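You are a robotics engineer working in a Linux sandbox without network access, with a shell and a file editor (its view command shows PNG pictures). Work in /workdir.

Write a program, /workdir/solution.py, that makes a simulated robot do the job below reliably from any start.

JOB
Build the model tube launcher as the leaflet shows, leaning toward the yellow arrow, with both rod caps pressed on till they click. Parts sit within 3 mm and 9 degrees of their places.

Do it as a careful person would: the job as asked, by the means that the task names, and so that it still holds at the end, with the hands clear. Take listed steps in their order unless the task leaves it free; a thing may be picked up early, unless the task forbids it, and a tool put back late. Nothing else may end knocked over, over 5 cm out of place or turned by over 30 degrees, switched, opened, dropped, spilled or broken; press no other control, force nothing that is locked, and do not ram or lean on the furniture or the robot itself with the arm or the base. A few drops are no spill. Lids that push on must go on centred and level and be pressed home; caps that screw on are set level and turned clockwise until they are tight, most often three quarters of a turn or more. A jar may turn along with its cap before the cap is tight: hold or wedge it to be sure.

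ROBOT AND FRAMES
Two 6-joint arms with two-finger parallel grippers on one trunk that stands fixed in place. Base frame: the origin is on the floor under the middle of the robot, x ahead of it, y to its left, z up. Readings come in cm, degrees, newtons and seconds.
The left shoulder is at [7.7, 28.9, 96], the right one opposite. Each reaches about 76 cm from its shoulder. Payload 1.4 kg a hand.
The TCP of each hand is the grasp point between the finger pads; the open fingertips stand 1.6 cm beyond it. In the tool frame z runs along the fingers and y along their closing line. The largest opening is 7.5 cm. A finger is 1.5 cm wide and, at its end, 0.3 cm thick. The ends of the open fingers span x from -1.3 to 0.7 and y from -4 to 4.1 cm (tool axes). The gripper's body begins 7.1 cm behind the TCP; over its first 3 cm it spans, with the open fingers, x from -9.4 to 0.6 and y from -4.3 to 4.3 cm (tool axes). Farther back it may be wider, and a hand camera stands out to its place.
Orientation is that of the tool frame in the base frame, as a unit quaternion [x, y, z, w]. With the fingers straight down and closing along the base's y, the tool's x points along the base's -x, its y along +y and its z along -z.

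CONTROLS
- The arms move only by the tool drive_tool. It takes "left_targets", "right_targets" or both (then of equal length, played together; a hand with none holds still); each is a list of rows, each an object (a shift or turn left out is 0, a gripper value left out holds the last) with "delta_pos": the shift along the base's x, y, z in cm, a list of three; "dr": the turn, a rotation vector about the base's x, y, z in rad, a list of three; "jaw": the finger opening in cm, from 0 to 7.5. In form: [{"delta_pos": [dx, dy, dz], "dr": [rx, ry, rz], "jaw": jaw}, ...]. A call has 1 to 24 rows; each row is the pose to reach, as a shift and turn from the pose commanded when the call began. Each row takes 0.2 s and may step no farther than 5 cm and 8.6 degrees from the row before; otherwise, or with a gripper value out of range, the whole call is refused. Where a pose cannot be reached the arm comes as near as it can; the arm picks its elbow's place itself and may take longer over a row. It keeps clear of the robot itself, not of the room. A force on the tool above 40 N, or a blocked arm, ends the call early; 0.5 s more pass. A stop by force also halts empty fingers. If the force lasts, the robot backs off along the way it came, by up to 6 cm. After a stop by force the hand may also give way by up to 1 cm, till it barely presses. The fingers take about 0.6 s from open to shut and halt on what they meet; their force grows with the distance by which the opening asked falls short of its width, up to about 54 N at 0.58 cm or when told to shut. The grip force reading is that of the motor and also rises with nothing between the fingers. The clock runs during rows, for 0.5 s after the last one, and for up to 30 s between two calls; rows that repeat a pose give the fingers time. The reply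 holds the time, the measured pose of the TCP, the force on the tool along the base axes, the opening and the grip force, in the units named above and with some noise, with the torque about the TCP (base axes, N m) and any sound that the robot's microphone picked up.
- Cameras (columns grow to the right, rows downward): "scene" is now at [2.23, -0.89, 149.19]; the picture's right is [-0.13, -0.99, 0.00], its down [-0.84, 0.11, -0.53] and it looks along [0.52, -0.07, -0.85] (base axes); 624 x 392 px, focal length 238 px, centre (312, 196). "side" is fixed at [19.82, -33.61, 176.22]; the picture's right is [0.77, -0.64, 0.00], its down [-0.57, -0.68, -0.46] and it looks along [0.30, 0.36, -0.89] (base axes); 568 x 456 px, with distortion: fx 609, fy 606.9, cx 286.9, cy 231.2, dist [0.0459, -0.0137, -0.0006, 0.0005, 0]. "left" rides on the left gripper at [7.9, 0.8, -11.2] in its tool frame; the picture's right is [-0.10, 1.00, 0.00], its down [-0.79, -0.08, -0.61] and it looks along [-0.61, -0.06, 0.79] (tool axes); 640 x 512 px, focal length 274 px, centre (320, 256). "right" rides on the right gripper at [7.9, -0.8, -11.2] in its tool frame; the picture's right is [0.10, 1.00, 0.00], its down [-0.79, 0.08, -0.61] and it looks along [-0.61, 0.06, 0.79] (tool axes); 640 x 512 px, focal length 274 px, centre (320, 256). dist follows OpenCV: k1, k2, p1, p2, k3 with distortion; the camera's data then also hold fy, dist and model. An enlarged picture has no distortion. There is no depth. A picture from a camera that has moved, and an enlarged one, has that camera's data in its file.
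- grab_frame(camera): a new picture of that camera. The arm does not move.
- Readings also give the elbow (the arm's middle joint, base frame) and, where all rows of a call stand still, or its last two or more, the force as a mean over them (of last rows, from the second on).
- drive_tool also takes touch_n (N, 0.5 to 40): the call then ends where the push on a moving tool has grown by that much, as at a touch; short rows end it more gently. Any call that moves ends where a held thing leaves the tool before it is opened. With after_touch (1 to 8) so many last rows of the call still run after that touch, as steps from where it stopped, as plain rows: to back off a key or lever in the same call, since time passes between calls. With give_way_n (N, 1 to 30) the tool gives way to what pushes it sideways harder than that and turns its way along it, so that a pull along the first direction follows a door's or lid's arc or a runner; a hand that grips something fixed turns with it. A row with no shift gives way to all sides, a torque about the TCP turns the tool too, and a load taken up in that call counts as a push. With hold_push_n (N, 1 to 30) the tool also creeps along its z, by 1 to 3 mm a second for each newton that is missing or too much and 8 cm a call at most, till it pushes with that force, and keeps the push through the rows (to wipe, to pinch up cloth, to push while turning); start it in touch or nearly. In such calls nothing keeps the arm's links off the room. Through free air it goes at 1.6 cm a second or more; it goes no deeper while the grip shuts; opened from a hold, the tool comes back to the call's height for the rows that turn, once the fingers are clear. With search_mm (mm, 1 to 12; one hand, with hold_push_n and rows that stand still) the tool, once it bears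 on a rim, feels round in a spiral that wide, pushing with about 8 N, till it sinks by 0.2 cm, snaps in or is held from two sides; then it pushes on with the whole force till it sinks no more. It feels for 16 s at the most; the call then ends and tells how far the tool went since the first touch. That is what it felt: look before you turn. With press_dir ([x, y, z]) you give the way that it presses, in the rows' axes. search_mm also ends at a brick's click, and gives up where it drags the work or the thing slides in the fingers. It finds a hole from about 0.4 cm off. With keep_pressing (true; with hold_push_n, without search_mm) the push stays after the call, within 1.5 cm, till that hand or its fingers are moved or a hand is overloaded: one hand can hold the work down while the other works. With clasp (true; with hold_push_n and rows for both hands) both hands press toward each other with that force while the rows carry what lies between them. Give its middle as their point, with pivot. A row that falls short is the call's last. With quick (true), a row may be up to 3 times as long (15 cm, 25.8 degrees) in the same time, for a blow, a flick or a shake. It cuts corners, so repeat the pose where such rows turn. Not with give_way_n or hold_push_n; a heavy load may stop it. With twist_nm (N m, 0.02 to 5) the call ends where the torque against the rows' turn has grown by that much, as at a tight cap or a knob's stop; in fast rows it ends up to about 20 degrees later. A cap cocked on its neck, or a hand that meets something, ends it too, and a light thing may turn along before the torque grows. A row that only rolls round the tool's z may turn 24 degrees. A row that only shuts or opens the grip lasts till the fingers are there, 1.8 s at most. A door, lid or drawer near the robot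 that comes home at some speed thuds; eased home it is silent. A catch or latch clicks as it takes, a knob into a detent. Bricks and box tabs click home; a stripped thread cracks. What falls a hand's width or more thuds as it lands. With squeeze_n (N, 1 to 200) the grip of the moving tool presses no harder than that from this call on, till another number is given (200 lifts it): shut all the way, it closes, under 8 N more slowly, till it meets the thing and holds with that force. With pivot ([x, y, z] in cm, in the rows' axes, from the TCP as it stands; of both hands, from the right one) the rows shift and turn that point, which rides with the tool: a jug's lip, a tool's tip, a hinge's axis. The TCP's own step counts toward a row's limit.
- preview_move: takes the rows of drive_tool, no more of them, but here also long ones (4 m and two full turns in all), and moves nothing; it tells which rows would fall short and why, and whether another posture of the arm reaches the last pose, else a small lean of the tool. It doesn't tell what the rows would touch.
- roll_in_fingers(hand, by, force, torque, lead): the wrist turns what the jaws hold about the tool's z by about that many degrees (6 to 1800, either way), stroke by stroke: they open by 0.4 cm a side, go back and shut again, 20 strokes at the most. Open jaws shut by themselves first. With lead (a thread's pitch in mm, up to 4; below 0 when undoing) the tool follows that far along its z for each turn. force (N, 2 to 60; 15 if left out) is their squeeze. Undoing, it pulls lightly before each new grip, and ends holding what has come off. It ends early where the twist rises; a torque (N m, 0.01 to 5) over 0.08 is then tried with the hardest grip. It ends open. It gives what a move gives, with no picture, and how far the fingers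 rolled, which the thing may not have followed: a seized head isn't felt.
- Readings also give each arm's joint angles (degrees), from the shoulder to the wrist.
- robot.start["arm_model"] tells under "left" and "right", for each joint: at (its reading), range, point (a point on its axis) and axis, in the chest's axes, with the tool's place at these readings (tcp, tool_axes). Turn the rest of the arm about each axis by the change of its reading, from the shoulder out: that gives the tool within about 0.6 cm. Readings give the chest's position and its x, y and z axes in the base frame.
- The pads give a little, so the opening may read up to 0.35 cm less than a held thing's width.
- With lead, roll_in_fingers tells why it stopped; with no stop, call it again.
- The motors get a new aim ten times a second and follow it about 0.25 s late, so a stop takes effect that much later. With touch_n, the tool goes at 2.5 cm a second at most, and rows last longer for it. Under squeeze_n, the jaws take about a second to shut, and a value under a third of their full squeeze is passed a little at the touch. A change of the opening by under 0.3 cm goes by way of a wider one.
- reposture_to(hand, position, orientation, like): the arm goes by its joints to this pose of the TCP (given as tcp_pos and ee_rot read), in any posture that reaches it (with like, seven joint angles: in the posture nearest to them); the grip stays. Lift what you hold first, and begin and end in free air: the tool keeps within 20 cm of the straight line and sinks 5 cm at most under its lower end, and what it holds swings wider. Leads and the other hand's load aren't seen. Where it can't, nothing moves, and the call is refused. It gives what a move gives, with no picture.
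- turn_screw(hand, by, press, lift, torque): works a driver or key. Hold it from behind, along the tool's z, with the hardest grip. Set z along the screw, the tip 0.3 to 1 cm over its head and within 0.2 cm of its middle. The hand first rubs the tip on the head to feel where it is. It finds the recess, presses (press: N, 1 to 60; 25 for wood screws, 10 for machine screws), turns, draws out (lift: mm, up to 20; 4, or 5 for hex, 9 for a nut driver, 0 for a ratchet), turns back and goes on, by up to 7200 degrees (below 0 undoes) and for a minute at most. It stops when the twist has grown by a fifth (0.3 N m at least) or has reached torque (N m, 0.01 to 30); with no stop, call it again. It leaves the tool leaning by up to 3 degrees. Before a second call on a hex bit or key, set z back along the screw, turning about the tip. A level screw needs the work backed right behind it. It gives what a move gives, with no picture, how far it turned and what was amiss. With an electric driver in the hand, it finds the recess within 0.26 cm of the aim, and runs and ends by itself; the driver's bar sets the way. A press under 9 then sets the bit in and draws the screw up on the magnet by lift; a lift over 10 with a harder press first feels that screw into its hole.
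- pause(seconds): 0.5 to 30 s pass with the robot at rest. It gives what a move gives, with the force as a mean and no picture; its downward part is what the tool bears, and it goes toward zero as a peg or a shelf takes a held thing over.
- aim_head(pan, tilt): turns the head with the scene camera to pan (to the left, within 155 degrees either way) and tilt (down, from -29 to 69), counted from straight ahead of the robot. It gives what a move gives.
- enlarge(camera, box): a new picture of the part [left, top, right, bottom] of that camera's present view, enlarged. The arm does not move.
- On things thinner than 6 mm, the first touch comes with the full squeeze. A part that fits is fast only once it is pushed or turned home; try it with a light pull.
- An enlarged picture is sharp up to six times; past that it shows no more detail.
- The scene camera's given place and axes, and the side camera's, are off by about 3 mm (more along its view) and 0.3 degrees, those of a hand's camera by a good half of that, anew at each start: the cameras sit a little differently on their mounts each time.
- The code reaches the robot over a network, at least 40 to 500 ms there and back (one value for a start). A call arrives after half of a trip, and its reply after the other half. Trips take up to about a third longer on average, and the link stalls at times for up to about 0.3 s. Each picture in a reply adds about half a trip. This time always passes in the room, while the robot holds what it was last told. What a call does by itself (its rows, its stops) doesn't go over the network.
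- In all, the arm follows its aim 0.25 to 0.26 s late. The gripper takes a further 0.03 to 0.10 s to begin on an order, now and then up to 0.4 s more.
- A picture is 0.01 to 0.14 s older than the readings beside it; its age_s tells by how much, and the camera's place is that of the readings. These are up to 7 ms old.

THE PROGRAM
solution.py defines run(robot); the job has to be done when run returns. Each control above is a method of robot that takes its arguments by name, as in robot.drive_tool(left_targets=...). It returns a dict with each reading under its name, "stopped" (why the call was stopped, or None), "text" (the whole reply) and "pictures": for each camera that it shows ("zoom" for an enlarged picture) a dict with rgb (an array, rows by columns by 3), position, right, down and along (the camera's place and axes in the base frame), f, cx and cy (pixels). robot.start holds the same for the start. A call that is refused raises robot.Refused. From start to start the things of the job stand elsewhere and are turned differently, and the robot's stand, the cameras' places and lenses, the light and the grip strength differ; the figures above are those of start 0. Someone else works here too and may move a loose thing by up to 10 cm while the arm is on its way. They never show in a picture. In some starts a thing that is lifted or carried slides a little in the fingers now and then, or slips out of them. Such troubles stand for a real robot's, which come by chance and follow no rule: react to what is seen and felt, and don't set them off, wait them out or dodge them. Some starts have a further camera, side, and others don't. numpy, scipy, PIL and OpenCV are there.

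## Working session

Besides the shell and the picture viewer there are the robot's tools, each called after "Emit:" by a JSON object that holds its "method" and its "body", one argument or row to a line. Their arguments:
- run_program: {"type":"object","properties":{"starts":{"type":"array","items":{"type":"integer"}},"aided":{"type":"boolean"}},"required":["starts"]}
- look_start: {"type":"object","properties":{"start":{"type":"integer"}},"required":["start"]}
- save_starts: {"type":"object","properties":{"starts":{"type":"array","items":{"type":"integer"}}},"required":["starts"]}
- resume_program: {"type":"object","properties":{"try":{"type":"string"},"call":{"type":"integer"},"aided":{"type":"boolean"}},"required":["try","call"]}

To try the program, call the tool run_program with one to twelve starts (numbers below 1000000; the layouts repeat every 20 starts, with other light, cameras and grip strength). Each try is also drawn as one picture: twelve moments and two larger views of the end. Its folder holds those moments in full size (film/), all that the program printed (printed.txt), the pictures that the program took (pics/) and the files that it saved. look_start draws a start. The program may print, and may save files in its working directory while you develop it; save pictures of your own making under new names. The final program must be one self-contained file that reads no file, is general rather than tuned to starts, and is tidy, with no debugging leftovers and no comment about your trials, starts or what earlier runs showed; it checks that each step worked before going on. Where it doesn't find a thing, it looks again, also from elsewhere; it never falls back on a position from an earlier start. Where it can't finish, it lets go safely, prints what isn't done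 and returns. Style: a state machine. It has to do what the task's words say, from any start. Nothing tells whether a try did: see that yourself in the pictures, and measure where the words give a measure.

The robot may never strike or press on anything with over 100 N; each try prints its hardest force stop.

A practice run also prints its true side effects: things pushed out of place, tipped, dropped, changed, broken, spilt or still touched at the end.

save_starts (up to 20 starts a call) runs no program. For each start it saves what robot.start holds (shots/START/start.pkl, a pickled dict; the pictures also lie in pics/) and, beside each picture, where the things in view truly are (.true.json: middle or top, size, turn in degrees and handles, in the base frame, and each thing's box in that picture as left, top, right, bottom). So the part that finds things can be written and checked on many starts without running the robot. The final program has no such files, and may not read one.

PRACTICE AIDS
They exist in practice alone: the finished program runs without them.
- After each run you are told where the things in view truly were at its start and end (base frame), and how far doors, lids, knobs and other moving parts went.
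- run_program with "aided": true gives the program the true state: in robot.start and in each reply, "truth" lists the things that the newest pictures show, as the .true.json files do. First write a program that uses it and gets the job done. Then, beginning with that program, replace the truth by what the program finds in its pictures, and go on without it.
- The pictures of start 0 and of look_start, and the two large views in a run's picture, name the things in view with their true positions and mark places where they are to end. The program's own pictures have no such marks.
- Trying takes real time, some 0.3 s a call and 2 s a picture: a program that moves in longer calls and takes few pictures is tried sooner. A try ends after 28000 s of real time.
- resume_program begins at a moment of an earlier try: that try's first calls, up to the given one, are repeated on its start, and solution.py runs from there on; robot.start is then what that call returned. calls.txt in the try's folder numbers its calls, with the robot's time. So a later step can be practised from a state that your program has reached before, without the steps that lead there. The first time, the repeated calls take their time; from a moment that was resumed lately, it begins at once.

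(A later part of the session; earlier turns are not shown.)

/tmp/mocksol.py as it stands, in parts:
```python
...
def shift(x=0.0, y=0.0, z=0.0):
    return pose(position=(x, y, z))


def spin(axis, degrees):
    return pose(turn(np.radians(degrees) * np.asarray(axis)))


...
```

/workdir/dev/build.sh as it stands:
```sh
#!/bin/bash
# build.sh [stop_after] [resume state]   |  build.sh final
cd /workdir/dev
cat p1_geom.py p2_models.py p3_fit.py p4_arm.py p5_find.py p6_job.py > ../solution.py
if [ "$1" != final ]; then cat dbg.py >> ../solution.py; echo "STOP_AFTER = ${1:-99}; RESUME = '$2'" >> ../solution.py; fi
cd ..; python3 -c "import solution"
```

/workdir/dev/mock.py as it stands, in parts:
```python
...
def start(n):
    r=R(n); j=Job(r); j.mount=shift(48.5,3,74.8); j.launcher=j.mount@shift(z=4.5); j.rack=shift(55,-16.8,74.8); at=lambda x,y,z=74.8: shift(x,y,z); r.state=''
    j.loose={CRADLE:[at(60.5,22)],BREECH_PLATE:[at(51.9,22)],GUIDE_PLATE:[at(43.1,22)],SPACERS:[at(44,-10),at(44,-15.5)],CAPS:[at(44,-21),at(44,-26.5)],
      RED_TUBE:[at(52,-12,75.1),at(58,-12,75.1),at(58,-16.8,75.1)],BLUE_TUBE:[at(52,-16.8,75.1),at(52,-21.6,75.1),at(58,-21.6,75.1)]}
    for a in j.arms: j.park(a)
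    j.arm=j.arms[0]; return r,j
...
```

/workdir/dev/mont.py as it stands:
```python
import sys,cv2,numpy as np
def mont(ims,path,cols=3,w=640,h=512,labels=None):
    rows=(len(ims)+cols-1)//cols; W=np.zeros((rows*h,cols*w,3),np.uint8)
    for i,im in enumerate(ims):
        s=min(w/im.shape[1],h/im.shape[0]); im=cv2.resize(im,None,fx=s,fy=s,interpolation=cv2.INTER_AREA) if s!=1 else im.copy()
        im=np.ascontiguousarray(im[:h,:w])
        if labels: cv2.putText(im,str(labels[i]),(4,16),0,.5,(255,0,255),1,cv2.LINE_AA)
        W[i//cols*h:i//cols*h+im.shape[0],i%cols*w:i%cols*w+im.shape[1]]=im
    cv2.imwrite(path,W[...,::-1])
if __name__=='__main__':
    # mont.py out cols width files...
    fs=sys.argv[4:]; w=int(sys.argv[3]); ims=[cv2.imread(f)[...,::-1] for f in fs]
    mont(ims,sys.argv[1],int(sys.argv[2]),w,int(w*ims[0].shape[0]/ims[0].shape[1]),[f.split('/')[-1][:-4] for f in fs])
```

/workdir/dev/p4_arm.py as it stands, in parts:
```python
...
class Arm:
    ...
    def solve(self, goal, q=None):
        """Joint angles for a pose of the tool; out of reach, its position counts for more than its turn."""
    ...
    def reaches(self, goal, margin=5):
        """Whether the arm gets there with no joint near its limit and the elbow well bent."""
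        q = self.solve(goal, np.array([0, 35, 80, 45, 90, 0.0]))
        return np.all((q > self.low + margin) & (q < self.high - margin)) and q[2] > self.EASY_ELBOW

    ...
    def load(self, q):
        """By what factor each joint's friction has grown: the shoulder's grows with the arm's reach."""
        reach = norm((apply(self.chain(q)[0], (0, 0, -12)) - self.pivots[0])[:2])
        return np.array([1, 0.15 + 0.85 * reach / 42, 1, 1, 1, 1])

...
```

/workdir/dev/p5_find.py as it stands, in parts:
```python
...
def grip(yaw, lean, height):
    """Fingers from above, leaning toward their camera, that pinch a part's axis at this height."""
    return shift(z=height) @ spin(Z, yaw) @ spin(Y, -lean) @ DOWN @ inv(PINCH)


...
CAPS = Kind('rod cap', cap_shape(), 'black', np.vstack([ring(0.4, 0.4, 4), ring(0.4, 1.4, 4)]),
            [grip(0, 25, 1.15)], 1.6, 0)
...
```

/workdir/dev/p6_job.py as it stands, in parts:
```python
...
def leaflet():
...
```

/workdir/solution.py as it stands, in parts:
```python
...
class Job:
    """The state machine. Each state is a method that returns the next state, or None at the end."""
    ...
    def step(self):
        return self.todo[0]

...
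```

Emit:
{"method": "run_program", "body": {
  "starts": [40,41,42,43],
  "aided": true
}}

```text
start 40: the program ran to its end; ended at 190 s after 85 calls; force stops 0; side effects: none; picture: runs/026_start40/film.png
truly, at the start (base frame, cm): launcher cradle middle [59.6, 22.0, 78.4], turned -90.0 degrees; breech plate middle [51.9, 22.0, 75.5], turned -90.0 degrees; spacer middle [44.0, -10.0, 76.1], turned -90.0 degrees; spacer middle [44.0, -15.5, 76.1], turned -90.0 degrees; guide plate middle [43.1, 22.0, 75.3], turned -90.0 degrees; red launch tube middle [58.0, -12.0, 80.3], turned -90.0 degrees; blue launch tube middle [58.0, -21.6, 80.3], turned -90.0 degrees; red launch tube middle [58.0, -16.8, 80.3], turned -90.0 degrees; blue launch tube middle [52.0, -16.8, 80.3], turned -90.0 degrees; red launch tube middle [52.0, -12.0, 80.3], turned -90.0 degrees; blue launch tube middle [52.0, -21.6, 80.3], turned -90.0 degrees; rod cap middle [44.0, -21.0, 75.6], turned -90.0 degrees; rod cap middle [44.0, -26.5, 75.6], turned -90.0 degrees; teal t-shirt middle [44.8, -40.5, 76.2], its own corners (two of the hem, then the upper outer ends) [[49.9, -38.2, 74.3], [44.4, -41.1, 74.2], [41.6, -34.3, 74.1], [49.2, -52.0, 74.1]], the middle of its top edge [40.3, -44.0, 74.2], 22% lying open; launcher mount middle [48.5, 3.0, 77.7], turned -90.0 degrees; launcher board middle [51.5, 3.0, 75.5], turned -90.0 degrees
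truly, at the end (base frame, cm): launcher cradle middle [59.6, 22.0, 78.4], turned -90.0 degrees; breech plate middle [51.9, 22.0, 75.5], turned -90.0 degrees; spacer middle [40.6, -11.3, 75.5], turned -74.0 degrees; spacer middle [43.9, -15.5, 76.1], turned -90.0 degrees; guide plate middle [43.1, 22.0, 75.3], turned -90.0 degrees; red launch tube middle [58.0, -12.0, 80.3], turned -90.0 degrees; blue launch tube middle [58.0, -21.6, 80.3], turned -90.0 degrees; red launch tube middle [58.0, -16.8, 80.3], turned -90.0 degrees; blue launch tube middle [51.3, -14.7, 82.2], turned -90.0 degrees; red launch tube middle [54.0, -5.8, 75.4], turned -65.0 degrees; blue launch tube middle [52.0, -21.6, 80.3], turned -90.0 degrees; rod cap middle [45.2, -19.2, 75.6], turned -90.0 degrees; rod cap middle [43.0, -25.7, 75.6], turned -90.0 degrees; teal t-shirt middle [44.8, -40.5, 76.2], its own corners (two of the hem, then the upper outer ends) [[49.9, -38.2, 74.3], [44.4, -41.1, 74.2], [41.6, -34.3, 74.1], [49.2, -52.0, 74.1]], the middle of its top edge [40.3, -44.0, 74.2], 22% lying open; orange t-shirt middle [46.7, 46.5, 76.5], its own corners (two of the hem, then the upper outer ends) [[45.2, 42.7, 74.2], [50.2, 46.7, 77.9], [57.4, 48.7, 75.8], [36.2, 41.3, 74.1]], the middle of its top edge [52.0, 58.4, 74.5], 22% lying open

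start 41: the program ran to its end; ended at 203 s after 85 calls; force stops 0; side effects: none; picture: runs/026_start41/film.png
truly, at the start (base frame, cm): launcher cradle middle [59.6, 22.0, 78.4], turned -90.0 degrees; breech plate middle [51.9, 22.0, 75.5], turned -90.0 degrees; spacer middle [44.0, -10.0, 76.1], turned -90.0 degrees; spacer middle [44.0, -15.5, 76.1], turned -90.0 degrees; guide plate middle [43.1, 22.0, 75.3], turned -90.0 degrees; red launch tube middle [58.0, -12.0, 80.3], turned -90.0 degrees; blue launch tube middle [58.0, -21.6, 80.3], turned -90.0 degrees; red launch tube middle [58.0, -16.8, 80.3], turned -90.0 degrees; blue launch tube middle [52.0, -16.8, 80.3], turned -90.0 degrees; red launch tube middle [52.0, -12.0, 80.3], turned -90.0 degrees; blue launch tube middle [52.0, -21.6, 80.3], turned -90.0 degrees; rod cap middle [44.0, -21.0, 75.6], turned -90.0 degrees; rod cap middle [44.0, -26.5, 75.6], turned -90.0 degrees; teal t-shirt middle [44.8, -40.5, 76.2], its own corners (two of the hem, then the upper outer ends) [[49.9, -38.2, 74.3], [44.4, -41.1, 74.2], [41.6, -34.3, 74.1], [49.2, -52.0, 74.1]], the middle of its top edge [40.3, -44.0, 74.2], 22% lying open; launcher mount middle [48.5, 3.0, 77.7], turned -90.0 degrees; launcher board middle [51.5, 3.0, 75.5], turned -90.0 degrees
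truly, at the end (base frame, cm): launcher cradle middle [59.6, 22.0, 78.4], turned -90.0 degrees; breech plate middle [51.9, 22.0, 75.5], turned -90.0 degrees; spacer middle [42.7, -2.0, 77.3], turned -90.0 degrees; spacer middle [45.1, -15.1, 76.1], turned -90.0 degrees; guide plate middle [43.1, 22.0, 75.3], turned -90.0 degrees; red launch tube middle [58.0, -12.0, 80.3], turned -90.0 degrees; blue launch tube middle [58.0, -21.6, 80.3], turned -90.0 degrees; red launch tube middle [58.0, -16.8, 80.3], turned -90.0 degrees; blue launch tube middle [51.9, -16.9, 80.3], turned -90.0 degrees; red launch tube middle [52.0, -12.1, 80.3], turned -91.0 degrees; blue launch tube middle [52.0, -21.6, 80.3], turned -90.0 degrees; rod cap middle [45.6, -22.8, 75.6], turned -4.0 degrees; rod cap middle [44.7, -20.7, 75.6], turned -112.0 degrees; orange t-shirt middle [46.7, 46.5, 76.5], its own corners (two of the hem, then the upper outer ends) [[45.2, 42.7, 74.2], [50.2, 46.7, 77.9], [57.4, 48.7, 75.8], [36.2, 41.3, 74.1]], the middle of its top edge [52.0, 58.4, 74.5], 22% lying open; teal t-shirt middle [44.8, -40.5, 76.2], its own corners (two of the hem, then the upper outer ends) [[49.9, -38.2, 74.3], [44.4, -41.1, 74.2], [41.6, -34.3, 74.1], [49.2, -52.0, 74.1]], the middle of its top edge [40.3, -44.0, 74.2], 22% lying open

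start 42: the program ran to its end; ended at 200 s after 84 calls; force stops 0; side effects: none; picture: runs/026_start42/film.png
truly, at the start (base frame, cm): launcher cradle middle [59.6, 22.0, 78.4], turned -90.0 degrees; breech plate middle [51.9, 22.0, 75.5], turned -90.0 degrees; spacer middle [44.0, -10.0, 76.1], turned -90.0 degrees; spacer middle [44.0, -15.5, 76.1], turned -90.0 degrees; guide plate middle [43.1, 22.0, 75.3], turned -90.0 degrees; red launch tube middle [58.0, -12.0, 80.3], turned -90.0 degrees; blue launch tube middle [58.0, -21.6, 80.3], turned -90.0 degrees; red launch tube middle [58.0, -16.8, 80.3], turned -90.0 degrees; blue launch tube middle [52.0, -16.8, 80.3], turned -90.0 degrees; red launch tube middle [52.0, -12.0, 80.3], turned -90.0 degrees; blue launch tube middle [52.0, -21.6, 80.3], turned -90.0 degrees; rod cap middle [44.0, -21.0, 75.6], turned -90.0 degrees; rod cap middle [44.0, -26.5, 75.6], turned -90.0 degrees; launcher mount middle [48.5, 3.0, 77.7], turned -90.0 degrees; launcher board middle [51.5, 3.0, 75.5], turned -90.0 degrees; teal t-shirt middle [44.8, -40.5, 76.2], its own corners (two of the hem, then the upper outer ends) [[49.9, -38.2, 74.3], [44.4, -41.1, 74.2], [41.6, -34.3, 74.1], [49.2, -52.0, 74.1]], the middle of its top edge [40.3, -44.0, 74.2], 22% lying open
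truly, at the end (base frame, cm): launcher cradle middle [59.6, 22.0, 78.4], turned -90.0 degrees; breech plate middle [51.9, 22.0, 75.5], turned -90.0 degrees; spacer middle [43.5, -8.0, 75.5], turned 30.0 degrees; spacer middle [44.5, -14.4, 76.1], turned -90.0 degrees; guide plate middle [43.1, 22.0, 75.3], turned -90.0 degrees; red launch tube middle [58.0, -12.0, 80.3], turned -90.0 degrees; blue launch tube middle [58.0, -21.6, 80.3], turned -90.0 degrees; red launch tube middle [58.0, -16.8, 80.3], turned -90.0 degrees; blue launch tube middle [53.6, -9.2, 77.4], turned 26.0 degrees; red launch tube middle [51.8, -11.5, 80.3], turned -90.0 degrees; blue launch tube middle [52.0, -21.6, 80.3], turned -90.0 degrees; rod cap middle [41.4, -20.5, 75.6], turned -33.0 degrees; rod cap middle [44.1, -26.6, 75.6], turned -90.0 degrees; teal t-shirt middle [44.8, -40.5, 76.2], its own corners (two of the hem, then the upper outer ends) [[49.9, -38.2, 74.3], [44.4, -41.1, 74.2], [41.6, -34.3, 74.1], [49.2, -52.0, 74.1]], the middle of its top edge [40.3, -44.0, 74.2], 22% lying open; orange t-shirt middle [46.7, 46.5, 76.5], its own corners (two of the hem, then the upper outer ends) [[45.2, 42.7, 74.2], [50.2, 46.7, 77.9], [57.4, 48.7, 75.8], [36.2, 41.3, 74.1]], the middle of its top edge [52.0, 58.4, 74.5], 22% lying open

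start 43: the program ran to its end; ended at 194 s after 84 calls; force stops 0; side effects: none; picture: runs/026_start43/film.png
truly, at the start (base frame, cm): launcher cradle middle [59.6, 22.0, 78.4], turned -90.0 degrees; breech plate middle [51.9, 22.0, 75.5], turned -90.0 degrees; spacer middle [44.0, -10.0, 76.1], turned -90.0 degrees; spacer middle [44.0, -15.5, 76.1], turned -90.0 degrees; guide plate middle [43.1, 22.0, 75.3], turned -90.0 degrees; red launch tube middle [58.0, -12.0, 80.3], turned -90.0 degrees; blue launch tube middle [58.0, -21.6, 80.3], turned -90.0 degrees; red launch tube middle [58.0, -16.8, 80.3], turned -90.0 degrees; blue launch tube middle [52.0, -16.8, 80.3], turned -90.0 degrees; red launch tube middle [52.0, -12.0, 80.3], turned -90.0 degrees; blue launch tube middle [52.0, -21.6, 80.3], turned -90.0 degrees; rod cap middle [44.0, -21.0, 75.6], turned -90.0 degrees; rod cap middle [44.0, -26.5, 75.6], turned -90.0 degrees; launcher mount middle [48.5, 3.0, 77.7], turned -90.0 degrees; teal t-shirt middle [44.8, -40.5, 76.2], its own corners (two of the hem, then the upper outer ends) [[49.9, -38.2, 74.3], [44.4, -41.1, 74.2], [41.6, -34.3, 74.1], [49.2, -52.0, 74.1]], the middle of its top edge [40.3, -44.0, 74.2], 22% lying open; launcher board middle [51.5, 3.0, 75.5], turned -90.0 degrees
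truly, at the end (base frame, cm): launcher cradle middle [59.6, 22.0, 78.4], turned -90.0 degrees; breech plate middle [51.9, 22.0, 75.5], turned -90.0 degrees; spacer middle [42.3, -7.9, 75.5], turned -137.0 degrees; spacer middle [46.2, -9.1, 75.5], turned 162.0 degrees; guide plate middle [43.1, 22.0, 75.3], turned -90.0 degrees; red launch tube middle [58.0, -12.0, 80.3], turned -90.0 degrees; blue launch tube middle [58.0, -21.6, 80.3], turned -90.0 degrees; red launch tube middle [58.0, -16.8, 80.3], turned -90.0 degrees; blue launch tube middle [51.0, -10.6, 82.2], turned -90.0 degrees; red launch tube middle [51.9, -12.0, 80.3], turned -90.0 degrees; blue launch tube middle [52.0, -21.6, 80.3], turned -90.0 degrees; rod cap middle [43.8, -18.1, 75.6], turned -90.0 degrees; rod cap middle [43.6, -26.6, 75.6], turned -90.0 degrees; teal t-shirt middle [44.8, -40.5, 76.2], its own corners (two of the hem, then the upper outer ends) [[49.9, -38.2, 74.3], [44.4, -41.1, 74.2], [41.6, -34.3, 74.1], [49.2, -52.0, 74.1]], the middle of its top edge [40.3, -44.0, 74.2], 22% lying open; orange t-shirt middle [46.7, 46.5, 76.5], its own corners (two of the hem, then the upper outer ends) [[45.2, 42.7, 74.2], [50.2, 46.7, 77.9], [57.4, 48.7, 75.8], [36.2, 41.3, 74.1]], the middle of its top edge [52.0, 58.4, 74.5], 22% lying open
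```

```bash
cd /workdir; grep -h "drop\|Trouble" runs/026_start4*/log.txt; python3 dev/mont.py pics/m0.png 2 624 $(for s in 40 41 42 43; do ls runs/026_start$s/pics/*_zoom.png | tail -1; done); python3 -c "
import pickle; t=pickle.load(open('runs/026_start42/truth.pkl','rb')); print([x for x in t if 'cap' in str(x) or 'spacer' in str(x)])"
```

```text
drop spacer [ 43.91 -10.62  74.94] [-0.31 -0.36]
drop spacer [ 43.94 -16.25  74.87] [ 0.39  0.04]
drop rod cap [ 43.90 -21.59  74.86] [ 1.53  2.23]
drop rod cap [ 43.89 -27.12  74.83] [-0.91  0.89]
drop red tube [ 51.94 -12.48  75.21] [ 0.32 -0.47]
drop blue tube [ 51.98 -17.34  75.14] [-0.25 -0.15]
drop spacer [43.51 -9.35 74.18] [-0.91  7.97]
drop spacer [ 43.54 -14.98  74.11] [ 1.51  0.53]
drop rod cap [ 43.53 -20.55  74.05] [ 1.50  4.88]
drop rod cap [ 43.50 -26.11  74.03] [ 1.57  6.03]
drop red tube [ 51.61 -11.48  74.49] [ 0.23  0.07]
drop blue tube [ 51.63 -16.49  74.41] [ 0.14  0.30]
drop spacer [43.56 -9.62 75.21] [-0.29  0.11]
drop spacer [ 43.61 -15.20  75.16] [ 0.72  1.18]
drop rod cap [ 43.56 -20.76  75.13] [-0.10  5.69]
drop rod cap [ 43.52 -26.24  75.10] [ 0.05 -0.06]
drop red tube [ 51.61 -11.49  75.52] [-0.19 -0.08]
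drop blue tube [ 51.58 -16.49  75.47] [ 0.99  4.02]
drop spacer [ 44.02 -10.41  74.85] [-0.08  0.11]
drop spacer [ 43.98 -16.15  74.76] [-0.08  6.22]
drop rod cap [ 43.93 -21.68  74.72] [ 0.12  3.02]
drop rod cap [ 43.86 -27.22  74.70] [-0.05 -0.03]
drop red tube [ 52.05 -12.58  75.09] [ 0.56 -0.23]
drop blue tube [ 52.09 -17.62  75.03] [-0.69  6.40]
[{'name': 'spacer', 'centre': [43.5, -8.0, 75.5], 'size': [1.5, 1.5, 2.6], 'yaw': 30.0, 'tilt': 90, 'foot_top_z': [74.5, 76.5]}, {'name': 'spacer', 'centre': [44.5, -14.4, 76.1], 'size': [1.5, 1.5, 2.6], 'yaw': -90.0, 'tilt': 0, 'foot_top_z': [74.8, 77.4]}, {'name': 'rod cap', 'centre': [41.4, -20.5, 75.6], 'size': [1.6, 1.6, 1.7], 'yaw': -33.0, 'tilt': 87, 'foot_top_z': [74.5, 76.7]}, {'name': 'rod cap', 'centre': [44.1, -26.6, 75.6], 'size': [1.6, 1.6, 1.7], 'yaw': -90.0, 'tilt': 0, 'foot_top_z': [74.8, 76.5]}]
```

View /workdir/pics/m0.png

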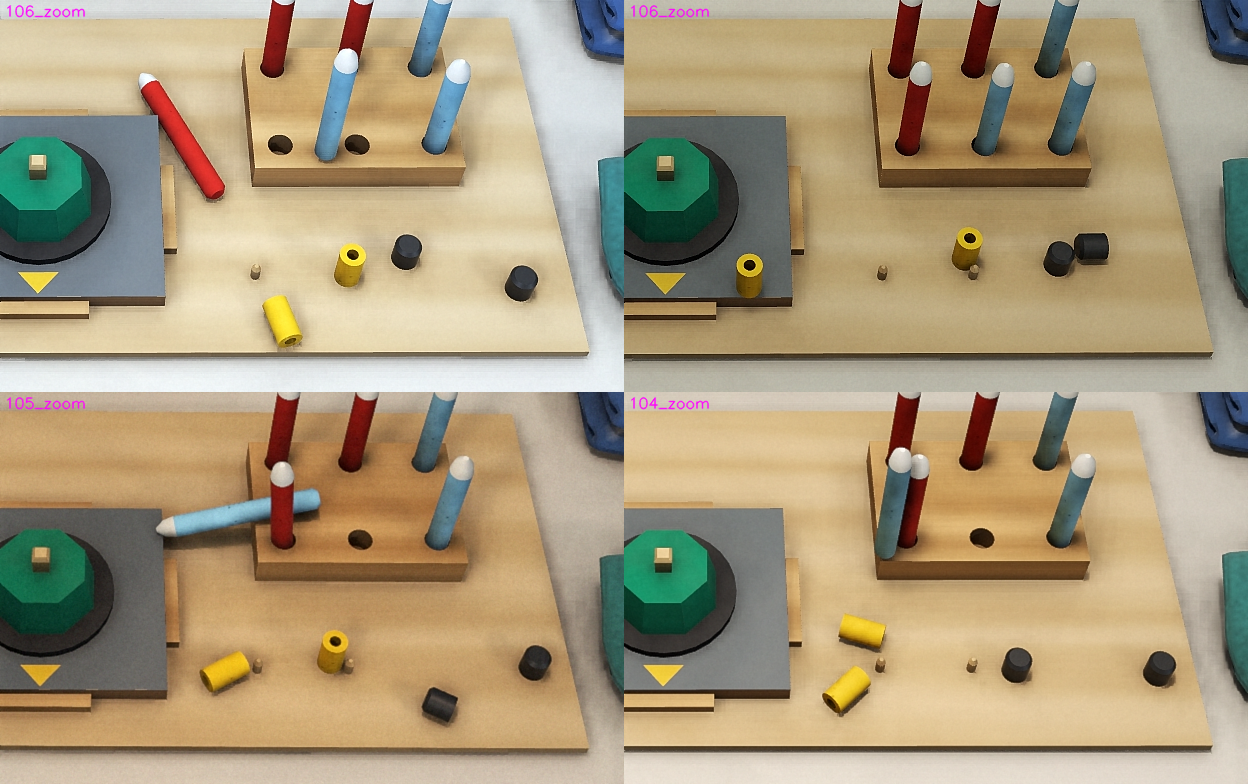

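```bash
cd /workdir/dev; cat > t_reach.py <<'E'
from mock import *
r,j=start(0); steps=leaflet(); q0=np.array([0, 35, 80, 45, 90, 0.0])
for i,h in ((2,1.7),(3,1.7),(5,1.15),(6,1.15),(7,8),(9,8),(10,8),(12,8)):
  for lean in (57,):
    st=steps[i]; hold=grip(0,lean,h)
    for a in j.arms:
        out=[]
        for yaw in (-90,-60,-30,0,30,60,90):
            seat=st.seat@spin(Z,yaw); g=[j.launcher@seat@shift(z=z)@hold for z in (0,7,12)]
            out.append('%d:%s'%(yaw,np.round(a.solve(g[0],q0)).astype(int).tolist() if all(a.reaches(x) for x in g) else '-'))
        print(st.kind.name,a.side,' '.join(out).replace(', ',','))
def lying(kind): return shift(z=kind.width/2)@spin(Y,90)@shift(z=-kind.height/2)
for xy in ((42,-10),(42,-22),(52,-8),(36,0),(36,-15)):
  for lean in (57,90,130):
    print(xy,lean,[''.join('x' if a.reaches(shift(*xy,74.8)@spin(Z,yaw)@lying(CAPS)@grip(0,lean,1)) else '.' for yaw in range(-180,180,15)) for a in j.arms])
E
python3 t_reach.py
```

```text
spacer left -90:[14,27,121,-9,41,-70] -60:[19,28,141,-58,61,-33] -30:- 0:[41,38,140,-78,131,7] 30:[47,37,124,-39,159,43] 60:- 90:-
spacer right -90:- -60:- -30:- 0:[58,51,103,-50,147,12] 30:[51,45,116,-60,116,-7] 60:[43,40,118,-49,83,-25] 90:[36,39,104,-17,57,-51]
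spacer left -90:[29,33,113,-17,52,-56] -60:[36,35,128,-54,77,-27] -30:[46,40,129,-68,110,-8] 0:[53,45,118,-60,143,11] 30:- 60:- 90:-
spacer right -90:- -60:- -30:[52,43,109,-20,164,53] 0:[48,42,129,-69,138,9] 30:[39,37,138,-74,104,-10] 60:[29,31,135,-57,70,-30] 90:[23,30,118,-15,47,-61]
rod cap left -90:[14,20,123,-5,41,-70] -60:[20,20,144,-52,62,-33] -30:[32,26,149,-74,96,-11] 0:[43,30,143,-72,132,7] 30:[48,31,125,-32,161,45] 60:- 90:-
rod cap right -90:- -60:- -30:- 0:[59,46,106,-46,148,13] 30:[53,39,119,-56,117,-7] 60:[44,34,120,-45,84,-25] 90:[37,34,106,-14,58,-50]
rod cap left -90:[30,28,115,-14,53,-55] -60:[37,28,130,-49,78,-27] -30:[47,33,131,-63,111,-8] 0:[55,39,121,-56,144,11] 30:- 60:- 90:-
rod cap right -90:- -60:- -30:- 0:[50,34,132,-64,139,9] 30:[41,29,141,-69,105,-9] 60:[30,24,137,-52,71,-29] 90:[23,24,120,-11,47,-61]
red tube left -90:[18,19,119,-2,44,-66] -60:[24,16,139,-45,66,-31] -30:[35,21,145,-64,100,-11] 0:[46,26,137,-62,135,8] 30:[50,30,117,-20,162,49] 60:- 90:-
red tube right -90:- -60:- -30:- 0:[57,39,112,-46,146,12] 30:[50,32,123,-54,114,-8] 60:[41,27,123,-41,81,-26] 90:[34,28,107,-8,55,-52]
red tube left -90:[27,23,114,-7,50,-58] -60:[33,21,132,-44,74,-28] -30:[44,26,135,-60,108,-9] 0:[52,32,126,-55,141,10] 30:- 60:- 90:-
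red tube right -90:- -60:- -30:- 0:[52,32,126,-55,141,10] 30:[43,26,135,-60,108,-9] 60:[33,21,132,-44,74,-28] 90:[27,23,114,-7,50,-58]
blue tube left -90:[20,16,127,-8,45,-64] -60:[26,15,146,-51,68,-31] -30:[39,21,150,-70,103,-10] 0:[49,27,142,-67,139,9] 30:- 60:- 90:-
blue tube right -90:- -60:- -30:- 0:[60,39,116,-49,149,14] 30:[53,32,128,-58,117,-7] 60:[44,26,129,-46,84,-25] 90:[36,26,114,-14,57,-51]
blue tube left -90:[29,20,122,-13,51,-56] -60:[36,20,138,-50,77,-27] -30:[47,26,140,-65,111,-8] 0:[55,32,130,-58,145,11] 30:- 60:- 90:-
blue tube right -90:- -60:- -30:- 0:[55,32,130,-58,144,11] 30:[47,26,140,-65,111,-8] 60:[36,20,138,-50,77,-27] 90:[29,20,122,-13,51,-56]
(42, -10) 57 ['.x..............x.......', '......xxxx.........xxxx.']
(42, -10) 90 ['........................', '.......xxxxxxxxxxxxxxx..']
(42, -10) 130 ['....xxxxxxxxxx..........', '........xxxxxxxxxxxxx...']
(42, -22) 57 ['........................', '.....xxxxx.......xxxxx..']
(42, -22) 90 ['........................', '......xxxxxxxxxxxxxxx...']
(42, -22) 130 ['.......xxxx.............', '.......xxxxxxxxxxxx.....']
(52, -8) 57 ['........................', '......xx.............x..']
(52, -8) 90 ['........................', '.......xx..........xxx..']
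(52, -8) 130 ['......xxxxxxx...........', '........xxxxxxxxxxxx....']
(36, 0) 57 ['.xxxx.........xxxx......', '.......xxxx.........xxxx']
(36, 0) 90 ['..xxxxxxxxxxxxxxx.......', '........xxxxxxxxxxxxxxx.']
(36, 0) 130 ['...xxxxxxxxxxxxx........', '.........xxxxxxxxxxxxx..']
(36, -15) 57 ['.x..............x.......', '......xxxxxx.....xxxxxx.']
(36, -15) 90 ['........................', '.......xxxxxxxxxxxxxxx..']
(36, -15) 130 ['....xxxxxxxxxx..........', '........xxxxxxxxxxxx....']
```

```bash
cd /workdir/dev; cat > exp_lean.py <<'E'

_YAWS = iter([90, 60, 0, 90, 60, 30] * 3)
def _ways(self):
    kind = self.step.kind; hold = grip(0, 57, 8.0); yaw = next(_YAWS); print('seat yaw', yaw)
    for y in (0, 30, -30): yield self.arms[1], spin(Z, y) @ hold, hold, self.step.seat @ spin(Z, yaw)
Job.ways = _ways
E
./build.sh 99 /workdir/runs/025_start45/state199.pkl; cat exp_lean.py >> ../solution.py; cd ..; python3 -c "import solution"
```

```text
(no output)
```

Emit:
{"method": "resume_program", "body": {
  "try": "025_start45",
  "call": 199
}}

```text
start 45: the program ran to its end; ended at 729 s after 153 calls; force stops 0; side effects: none; picture: runs/027_start45/film.png
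truly, at the start (base frame, cm): launcher cradle middle [59.6, 22.0, 78.4], turned -90.0 degrees; breech plate middle [51.9, 22.0, 75.5], turned -90.0 degrees; spacer middle [44.0, -10.0, 76.1], turned -90.0 degrees; spacer middle [44.0, -15.5, 76.1], turned -90.0 degrees; guide plate middle [43.1, 22.0, 75.3], turned -90.0 degrees; red launch tube middle [58.0, -12.0, 80.3], turned -90.0 degrees; blue launch tube middle [58.0, -21.6, 80.3], turned -90.0 degrees; red launch tube middle [58.0, -16.8, 80.3], turned -90.0 degrees; blue launch tube middle [52.0, -16.8, 80.3], turned -90.0 degrees; red launch tube middle [52.0, -12.0, 80.3], turned -90.0 degrees; blue launch tube middle [52.0, -21.6, 80.3], turned -90.0 degrees; rod cap middle [44.0, -21.0, 75.6], turned -90.0 degrees; rod cap middle [44.0, -26.5, 75.6], turned -90.0 degrees; launcher mount middle [48.5, 3.0, 77.7], turned -90.0 degrees; launcher board middle [51.5, 3.0, 75.5], turned -90.0 degrees; teal t-shirt middle [44.8, -40.5, 76.2], its own corners (two of the hem, then the upper outer ends) [[49.9, -38.2, 74.3], [44.4, -41.1, 74.2], [41.6, -34.3, 74.1], [49.2, -52.0, 74.1]], the middle of its top edge [40.3, -44.0, 74.2], 22% lying open
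truly, at the end (base frame, cm): launcher cradle middle [47.7, 3.0, 82.9], turned -89.0 degrees; breech plate middle [48.2, 3.0, 82.3], turned -89.0 degrees; spacer middle [47.3, 8.6, 84.1], turned -87.0 degrees; spacer middle [47.4, -2.6, 84.1], turned -87.0 degrees; guide plate middle [46.6, 3.0, 85.7], turned -89.0 degrees; red launch tube middle [47.5, 0.0, 87.3], turned -90.0 degrees; blue launch tube middle [44.7, 0.0, 86.1], turned -62.0 degrees; red launch tube middle [44.7, 3.0, 86.1], turned -33.0 degrees; blue launch tube middle [47.4, 3.0, 87.3], turned -32.0 degrees; red launch tube middle [47.4, 6.0, 87.3], turned -2.0 degrees; blue launch tube middle [44.7, 6.0, 86.1], turned -2.0 degrees; rod cap middle [46.0, 8.6, 87.1], turned -89.0 degrees; rod cap middle [46.1, -2.6, 87.1], turned -91.0 degrees; teal t-shirt middle [44.8, -40.5, 76.2], its own corners (two of the hem, then the upper outer ends) [[49.9, -38.2, 74.3], [44.4, -41.1, 74.2], [41.6, -34.3, 74.1], [49.2, -52.0, 74.1]], the middle of its top edge [40.3, -44.0, 74.2], 22% lying open; orange t-shirt middle [46.7, 46.5, 76.5], its own corners (two of the hem, then the upper outer ends) [[45.2, 42.7, 74.2], [50.2, 46.7, 77.9], [57.4, 48.7, 75.8], [36.2, 41.3, 74.1]], the middle of its top edge [52.0, 58.4, 74.5], 22% lying open
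Done. The cradle is 0.5 degrees off the arrow.
```

```bash
cd /workdir; cut -c1-190 runs/027_start45/log.txt | head -84; python3 dev/mont.py pics/m0.png 4 400 $(ls runs/027_start45/f*.jpg | sed -n '3p;5p;8p;9p;12p;14p;17p;18p;21p;23p;26p;28p')
```

```text
#200 choose red tube t=407 
seat yaw 90
  #202 see -45.1 2.3 -28.7 r -0.3 -0.1 0.6  (0.82/115 -2.1 -4.2 -2.5 r -0.7 0.4 0)
  #204 see -8.1 -0.4 -5.6 r 0.0 -0.4 0.1  (0.91/110 -0.3 0.3 -0.1 r -0.1 0.4 0)
#207 carry open 1.15
  #210 obs 0.4 3.4 72.1 r 0.8 -1.2 0.4  sl-0.6 (0.95/105 -0.5 -0.2 0.2 r -0.1 0.0 0) sw-2.0 (0.73/128 5.4 2.8 1.6 r 0.7 -0.9 -0.1) h0.95
  #212 obs -0.5 0 49.5 r -0.3 0.2 0.2  sl-0.3 (0.90/99 0 0.1 -0.1 r 0.1 0.0 0) sw-0.0 (0.76/170 0 0.1 0 r 0.2 0.1 0) h0.96
  #214 obs 0.4 1.3 41.1 r 0.3 0.2 0.2  sl-0.6 (0.88/90 0 0 0.0 r 0.0 0.0 0) (0.70/171 -0.2 -0.3 -0.2 r 0 -0.2 0) h0.89
  #216 obs 1.0 -0.3 15.9 r 0 0.1 0.1  sl-0.3 (0.86/64 0 0 0 r 0.0 0.0 0) (0.66/236 -0.7 0.4 -0.4 r -0.2 0.1 0.1) h0.96
  #218 obs 0.9 -0.7 6.7 r -0.1 0.0 0.1  sl-0.3 (0.83/53 0 0 0.0 r 0 0.0 0) (0.68/260 0.6 0.6 0.2 r 0.1 -0.2 -0.2) h0.98
  #220 obs 0.7 -1.0 0.8 r -0.4 -0.2 -0.1  sl-0.3 (0.81/47 0 0 0 r 0 0.0 0) (0.64/254 -0.8 -0.3 -0.3 r -0.3 0.1 0.0) h0.98
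  #223 check  (0.70/153 1.0 0.9 1.3 r 0.2 0 -0.1) h0.87 (0.57/67 0 0.7 1.3 r -0.3 0.0 0) (W0.36/49 0 0.7 41.9 r -0.7 0 0) 
#223 choose blue tube t=450 
seat yaw 60
  #226 see -47.1 6.0 -28.0 r -0.3 -0.3 0.4  (0.89/124 -2.6 -7.3 -3.0 r -0.8 0.3 0)
  #228 see -8.6 -1.0 -5.3 r 0.1 -0.1 0.1  (0.97/117 -0.3 1.3 -0.4 r -0.2 0.3 0)
#231 carry open 1.15
  #234 obs 2.3 3.9 71.1 r 0.3 -1.5 0.5  sl0.9 (0.68/73 0.2 0.3 1.3 r 0.2 0 0) sw-1.4 (0.61/221 -0.5 -3.5 0.2 r -0.2 0.2 -0.5) h0.95
  #236 obs -1.3 1.5 49.3 r 0.2 0.4 0.1  sl-0.6 (0.76/82 0 0.1 -0.1 r 0.1 0.0 0.0) sw-0.0 (0.57/303 -0.6 -2.7 0.9 r -0.4 -0.4 -0.4) h0.71 (0.97/202 -0.2 0 -0.5 r 0.0 0 0)
  #238 obs -0.1 0.2 50.1 r 0.0 0.1 -0.1  sl-0.3 (0.58/63 0 0 0 r 0 0.0 0.0) sw-0.0 (0.59/308 -1.1 -2.3 1.3 r -0.4 -0.3 -0.3) h0.71 (0.97/202 -0.4 0.4 0.1 r 0.1 0.0 0.1)
  #240 obs -0.2 0.9 41.7 r 0.3 0 0.2  sl-0.6 (0.74/75 0 0 0 r 0.0 0.0 0) (0.54/301 -0.4 -2.9 1.6 r -0.5 -0.6 -0.4) h0.68 (0.94/200 0 0 0.2 r 0 -0.1 0)
  #242 obs -0.4 0.8 16.7 r 0.3 0.2 0.2  sl-0.3 (0.81/61 0 0.1 0.0 r 0 0.0 0) (0.58/371 -0.1 0.2 -0.2 r 0.1 -0.3 0.0) h0.98
  #244 obs 0.1 1.0 5.7 r 0.3 0.3 0.2  sl-0.3 (0.87/52 0 -0.1 0 r 0 0.0 0) (0.65/437 -0.2 0.4 -0.4 r 0.1 -0.1 0.1) h0.98
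  #246 obs 0.1 1.4 1.2 r 0.2 0.2 0.2  sl-0.3 (0.88/49 0 0 0.0 r 0 0.0 0) (0.67/476 -0.1 0.4 0 r 0.0 -0.2 0.2) h0.99
  #249 check  (0.50/264 1.1 0.5 1.0 r 0.0 -0.1 -0.1) h0.89 (0.70/81 0 0.3 1.1 r -0.3 0.1 0.0) (W0.37/30 0 0.7 28.0 r 0.0 0.0 0) 
#249 choose red tube t=503 
seat yaw 0
  #252 see -46.6 6.6 -28.2 r -0.2 -0.4 0.4  (0.87/123 -1.4 -8.1 -2.3 r -0.7 0.4 0.0)
  #254 see -8.8 -2.3 -4.5 r 0.0 -0.5 0.5  (0.98/119 -1.1 2.2 -0.4 r -0.1 0.3 0.0)
#257 carry open 1.15
  #260 obs 3.3 2.8 72.4 r 0.3 -2.0 0.6  sl0.9 (0.99/107 -0.7 0.2 1.1 r 0.1 0.0 0.0) sw-1.0 (0.70/356 -8.4 -2.8 -2.0 r -0.4 2.4 -0.3) h0.67 (0.89/71 -4.4 -2.3 0 r -0.4 1.3 -0.4)
  #262 obs 0.2 -0.3 49.9 r 0.2 0.5 0.0  sl-0.3 (0.97/106 0 0 0.0 r 0.1 0.0 0.0) sw0.4 (0.59/388 -3.2 0 0.2 r -0.1 0.4 -0.3) h0.75 (0.98/200 -0.1 0.6 0 r 0.0 -0.2 0.2)
  #264 obs -0.8 -0.5 41.9 r -0.3 0.2 -0.2  sl0.0 (0.98/101 0 0 0 r -0.1 0.0 0) (0.58/408 -0.3 -0.3 0.1 r 0.1 -0.3 0.2) h0.95
  #266 obs -0.8 0.1 16.7 r 0.0 0.3 0.2  sl0.0 (0.97/73 0 -0.1 0.0 r 0 0.0 0) (0.59/526 0.5 1.1 0.7 r 0.1 -0.4 0) h0.94
  #268 obs 0.5 0.3 5.8 r 0.0 0.2 0.2  sl0.0 (0.99/66 0 -0.1 0 r 0 0.0 0) (0.55/537 -0.2 0.4 -0.2 r -0.1 -0.8 0.1) h0.95
  #270 obs -0.7 -0.1 1.2 r -0.1 0.0 0.2  sl0.0 (0.97/64 0 0.1 0 r 0.0 0.0 0) (0.63/626 0.5 0.4 0.3 r 0.1 -0.2 -0.2) h0.93
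  #273 check  (0.56/380 -0.6 0 1.4 r -0.1 -0.3 -0.3) h0.83 (0.51/58 0 0.4 0.6 r 0.0 0.1 0.0) (W0.57/64 0 -0.3 -4.4 r 0 0.1 0.0) 
#273 choose blue tube t=552 
seat yaw 90
  #276 see -47.6 4.1 -27.4 r 0.0 0.0 0.9  (0.86/120 -3.5 -7.9 -2.9 r -1.1 0.2 0)
  #278 see -9.1 -1.8 -5.8 r 0 -0.1 0.1  (0.93/111 -0.5 2.3 -1.0 r -0.1 0.3 0)
#281 carry open 1.15
  #284 obs -1.9 6.0 73.4 r 2.9 0.6 -0.7  sl0.0 (0.98/107 -0.4 0.2 0.6 r 0.2 0.0 0.0) sw-0.8 (0.60/246 8.5 3.2 3.9 r 0.5 -2.6 1.1) h0.84
  #286 obs 0 1.5 48.9 r 0.8 0.5 0.0  sl-0.3 (0.97/106 0 0.1 0 r 0.0 0.0 0) sw0.2 (0.53/231 -0.1 -0.1 0 r 0.2 -0.4 -0.1) h0.84
  #288 obs 0.3 0.6 42.3 r 0.4 0.2 0.2  sl-0.3 (0.98/101 0 -0.1 0.0 r -0.1 0.0 0) (0.55/241 0.4 0.8 -0.1 r 0.3 -0.4 -0.2) h0.81
  #290 obs 0.3 -2.1 18.1 r -2.2 0.3 0.1  sl0.0 (0.96/72 0 0 0 r 0 0.0 0) (0.52/249 -1.0 1.8 -0.4 r 0.1 0.7 0.1) h0.79 (0.92/114 -0.7 0.3 -0.9 r 0.3 2.0 0)
  #292 obs -1.0 0.5 12.8 r 1.5 0.3 -0.3  sl-0.3 (0.96/66 0 0.1 0 r 0.1 0.0 0.0) (0.48/242 1.3 0.2 0.8 r -0.1 -1.9 0.3) h0.84
  #294 obs 0 -0.3 5.7 r -1.1 -1.2 2.0  sl0.0 (0.98/60 0 -0.1 0 r 0 0.0 0) (0.43/204 -3.3 -3.8 -0.3 r -1.7 0.7 0.5) h0.27 (0.95/145 0.2 -1.1 -0.1 r -1.5 1.0 -2.1)
  #296 obs -0.1 -0.7 1.1 r -0.3 0.2 0.3  sl0.0 (0.95/54 0 0.1 0.1 r 0.0 0.0 0) (0.48/231 -0.2 2.0 0.3 r 0.5 -0.7 0.1) h0.91
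  #299 check  (0.55/233 2.6 -1.0 2.3 r 0.0 -1.3 -0.7) h0.78 (0.86/63 1.6 -0.1 0.2 r -0.3 0.7 -0.2) (0.56/64 0 0.7 0.8 r 0.2 0.1 0) (W0.38/59 0 0.6 44.6 r -0.2 0 0.0) 
#299 choose red tube t=608 
seat yaw 60
  #302 see -47.9 5.9 -28.6 r -0.5 -0.4 0.5  (0.88/123 -3.1 -8.1 -3.2 r -0.9 0.4 0)
  #304 see -7.9 0.6 -6.1 r -0.1 -0.1 0.2  (0.92/111 -0.3 0.1 0.1 r -0.1 0.2 0)
#307 carry open 1.15
  #310 obs 2.3 0.9 70.9 r -1.8 -2.0 0.1  sl-1.2 (0.96/107 -0.3 -0.3 -0.8 r -0.1 0.0 0) sw-1.2 (0.70/438 -2.4 -0.5 -0.8 r -0.3 1.6 0.4) h0.94
  #312 obs -0.5 0.8 48.5 r 0.7 0.2 0.0  sl-0.3 (0.95/106 0 0.1 -0.1 r 0.1 0.0 0.0) sw-0.0 (0.54/428 0.3 -0.1 0.8 r -0.4 -0.9 0.5) h0.82
  #314 obs -0.3 -1.0 42.2 r -0.5 -0.1 -0.1  sl-0.3 (0.88/92 0 0 0 r 0.0 0.0 0) (0.63/514 -0.4 -0.3 0.4 r -0.2 -0.2 0.2) h0.79 (0.94/176 0 -0.1 -0.7 r 0 0.4 -0.1)
  #316 obs -0.3 -1.3 17.4 r -0.4 0.2 -0.1  sl-0.3 (0.88/73 0 0.1 0 r 0.1 0.0 0.0) (0.60/506 -1.0 0.4 0.7 r -0.1 -0.6 0.0) h0.62 (0.97/216 -0.7 0.4 0.1 r 0.0 0.1 0.1)
  #318 obs 0.4 -0.4 6.1 r 0.1 0.2 0.0  sl-0.3 (0.86/68 0 0 0 r 0.0 0.0 0) (0.62/527 -0.4 0.3 0.9 r 0.1 -0.9 0) h0.61 (0.97/217 -0.3 0.3 0.1 r 0.1 -0.1 0.0)
  #320 obs 0.9 0.9 1.4 r 0.2 -0.1 0.0  sl-0.3 (0.91/68 0 0 0.1 r 0.0 0.0 0) (0.59/503 -0.5 -0.3 0.5 r -0.1 -0.9 -0.1) h0.93
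  #323 check  (0.60/463 0.9 1.5 1.6 r 0.1 -0.2 0.2) h0.72 (0.94/150 1.7 0.7 0 r 0.1 0.3 0.0) (0.66/83 0 0.1 1.2 r -0.9 0.1 0) (W0.31/45 0 0.4 9.0 r -0.8 0 0.0) 
#323 choose blue tube t=661 
seat yaw 30
  #326 see -48.7 5.5 -26.8 r -0.6 -0.3 0.6  (0.87/122 -3.9 -8.2 -3.5 r -1.1 0.4 0)
  #328 see -9.1 -0.8 -5.0 r 0 -0.1 0.2  (0.96/115 -0.7 0.7 -0.3 r -0.2 0.2 0.0)
#331 carry open 1.15
  #334 obs 2.8 0.1 72.5 r -0.3 -2.3 0.1  sl0.0 (0.95/106 -0.9 -0.2 -0.4 r -0.1 0.0 0) sw-2.0 (0.62/575 -4.0 -2.8 -0.9 r -0.5 0.5 -0.6) h0.80 (0.99/173 -2.2 -1.7 -0.5 r -0.3 0.5 -0.1)
  #336 obs 2.4 0.5 52.2 r 0.2 -0.5 0.1  sl0.0 (0.91/101 0 0.2 -0.1 r 0.1 0.0 0.0) sw-0.0 (0.64/680 -1.7 -0.9 0.8 r -0.2 -0.3 -0.6) h0.78 (0.98/205 0 0.2 0.1 r -0.1 -0.1 -0.1)
  #338 obs 0.5 -0.6 49.0 r -0.1 -0.1 -0.1  sl0.0 (0.91/101 0 0.1 0 r 0.0 0.0 0) sw-0.2 (0.62/669 -1.8 -1.9 0.5 r -0.2 -0.4 -0.6) h0.77 (0.98/200 -0.2 -0.7 -0.3 r -0.1 0.0 -0.1)
  #340 obs 0 0.5 42.5 r 0.1 0.3 -0.2  sl0.0 (0.88/92 0 0 0.0 r 0 0.0 0) (0.59/678 -1.0 0.3 0.9 r 0.1 -0.8 -0.1) h0.79 (0.96/192 0.2 0.9 0.1 r 0.2 -0.6 0.1)
  #342 obs 1.1 -0.5 16.0 r 0.1 0.2 0.2  sl0.3 (0.89/80 0 0 0 r 0.0 0.0 0) (0.54/611 -1.3 0.4 1.3 r 0.1 -0.3 -0.1) h0.95
  #344 obs 1.1 0.2 7.7 r -0.1 -0.5 0  sl0.0 (0.89/76 0 0 0 r 0 0.0 0) (0.62/688 0 0.8 -0.8 r -0.2 -0.3 -0.2) h0.95
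  #346 obs 2.1 0.7 0.6 r 0.4 0.1 0.4  sl0.0 (0.85/68 0 0 0.0 r 0 0.0 0) (0.59/662 0.1 0.2 0.6 r -0.1 -0.9 -0.3) h0.83
  #349 check  (0.58/630 -0.5 -0.1 1.5 r 0 -0.2 0.2) h0.77 (0.97/181 1.3 0.7 0.0 r 0.2 0.7 0.4) (0.66/89 0 -0.4 0.9 r -1.0 0 0.0) (W0.37/50 0 -0.3 -2.8 r -0.9 0 0) 
#349 choose  t=717 
#349 review 
  #352 review  (W0.67/596 1.2 0.1 0.1 r -0.1 -0.5 0.5) (0.83/231 0.6 0.4 0.3 r 0.0 0 0) twist 0.5
Done. The cradle is 0.5 degrees off the arrow.
left offset [ 2.01  0.90 -0.64] [ 0.40  0.13 -0.19] eye [  7.95   0.77 -11.30] fr [-0.04  0.04 -0.40  0.07 -0.07  0.05] [ 0.42  1.70  0.86  1.14  1.06  0.85]
right offset [ 1.06  4.35 -4.84] [-0.64  1.57 -0.44] eye [  8.18  -0.81 -11.44] fr [-0.04 -0.23 -0.30 -0.06  0.14  0.10] [ 0.40  1.71  1.03  1.32  1.10  0.72]
```

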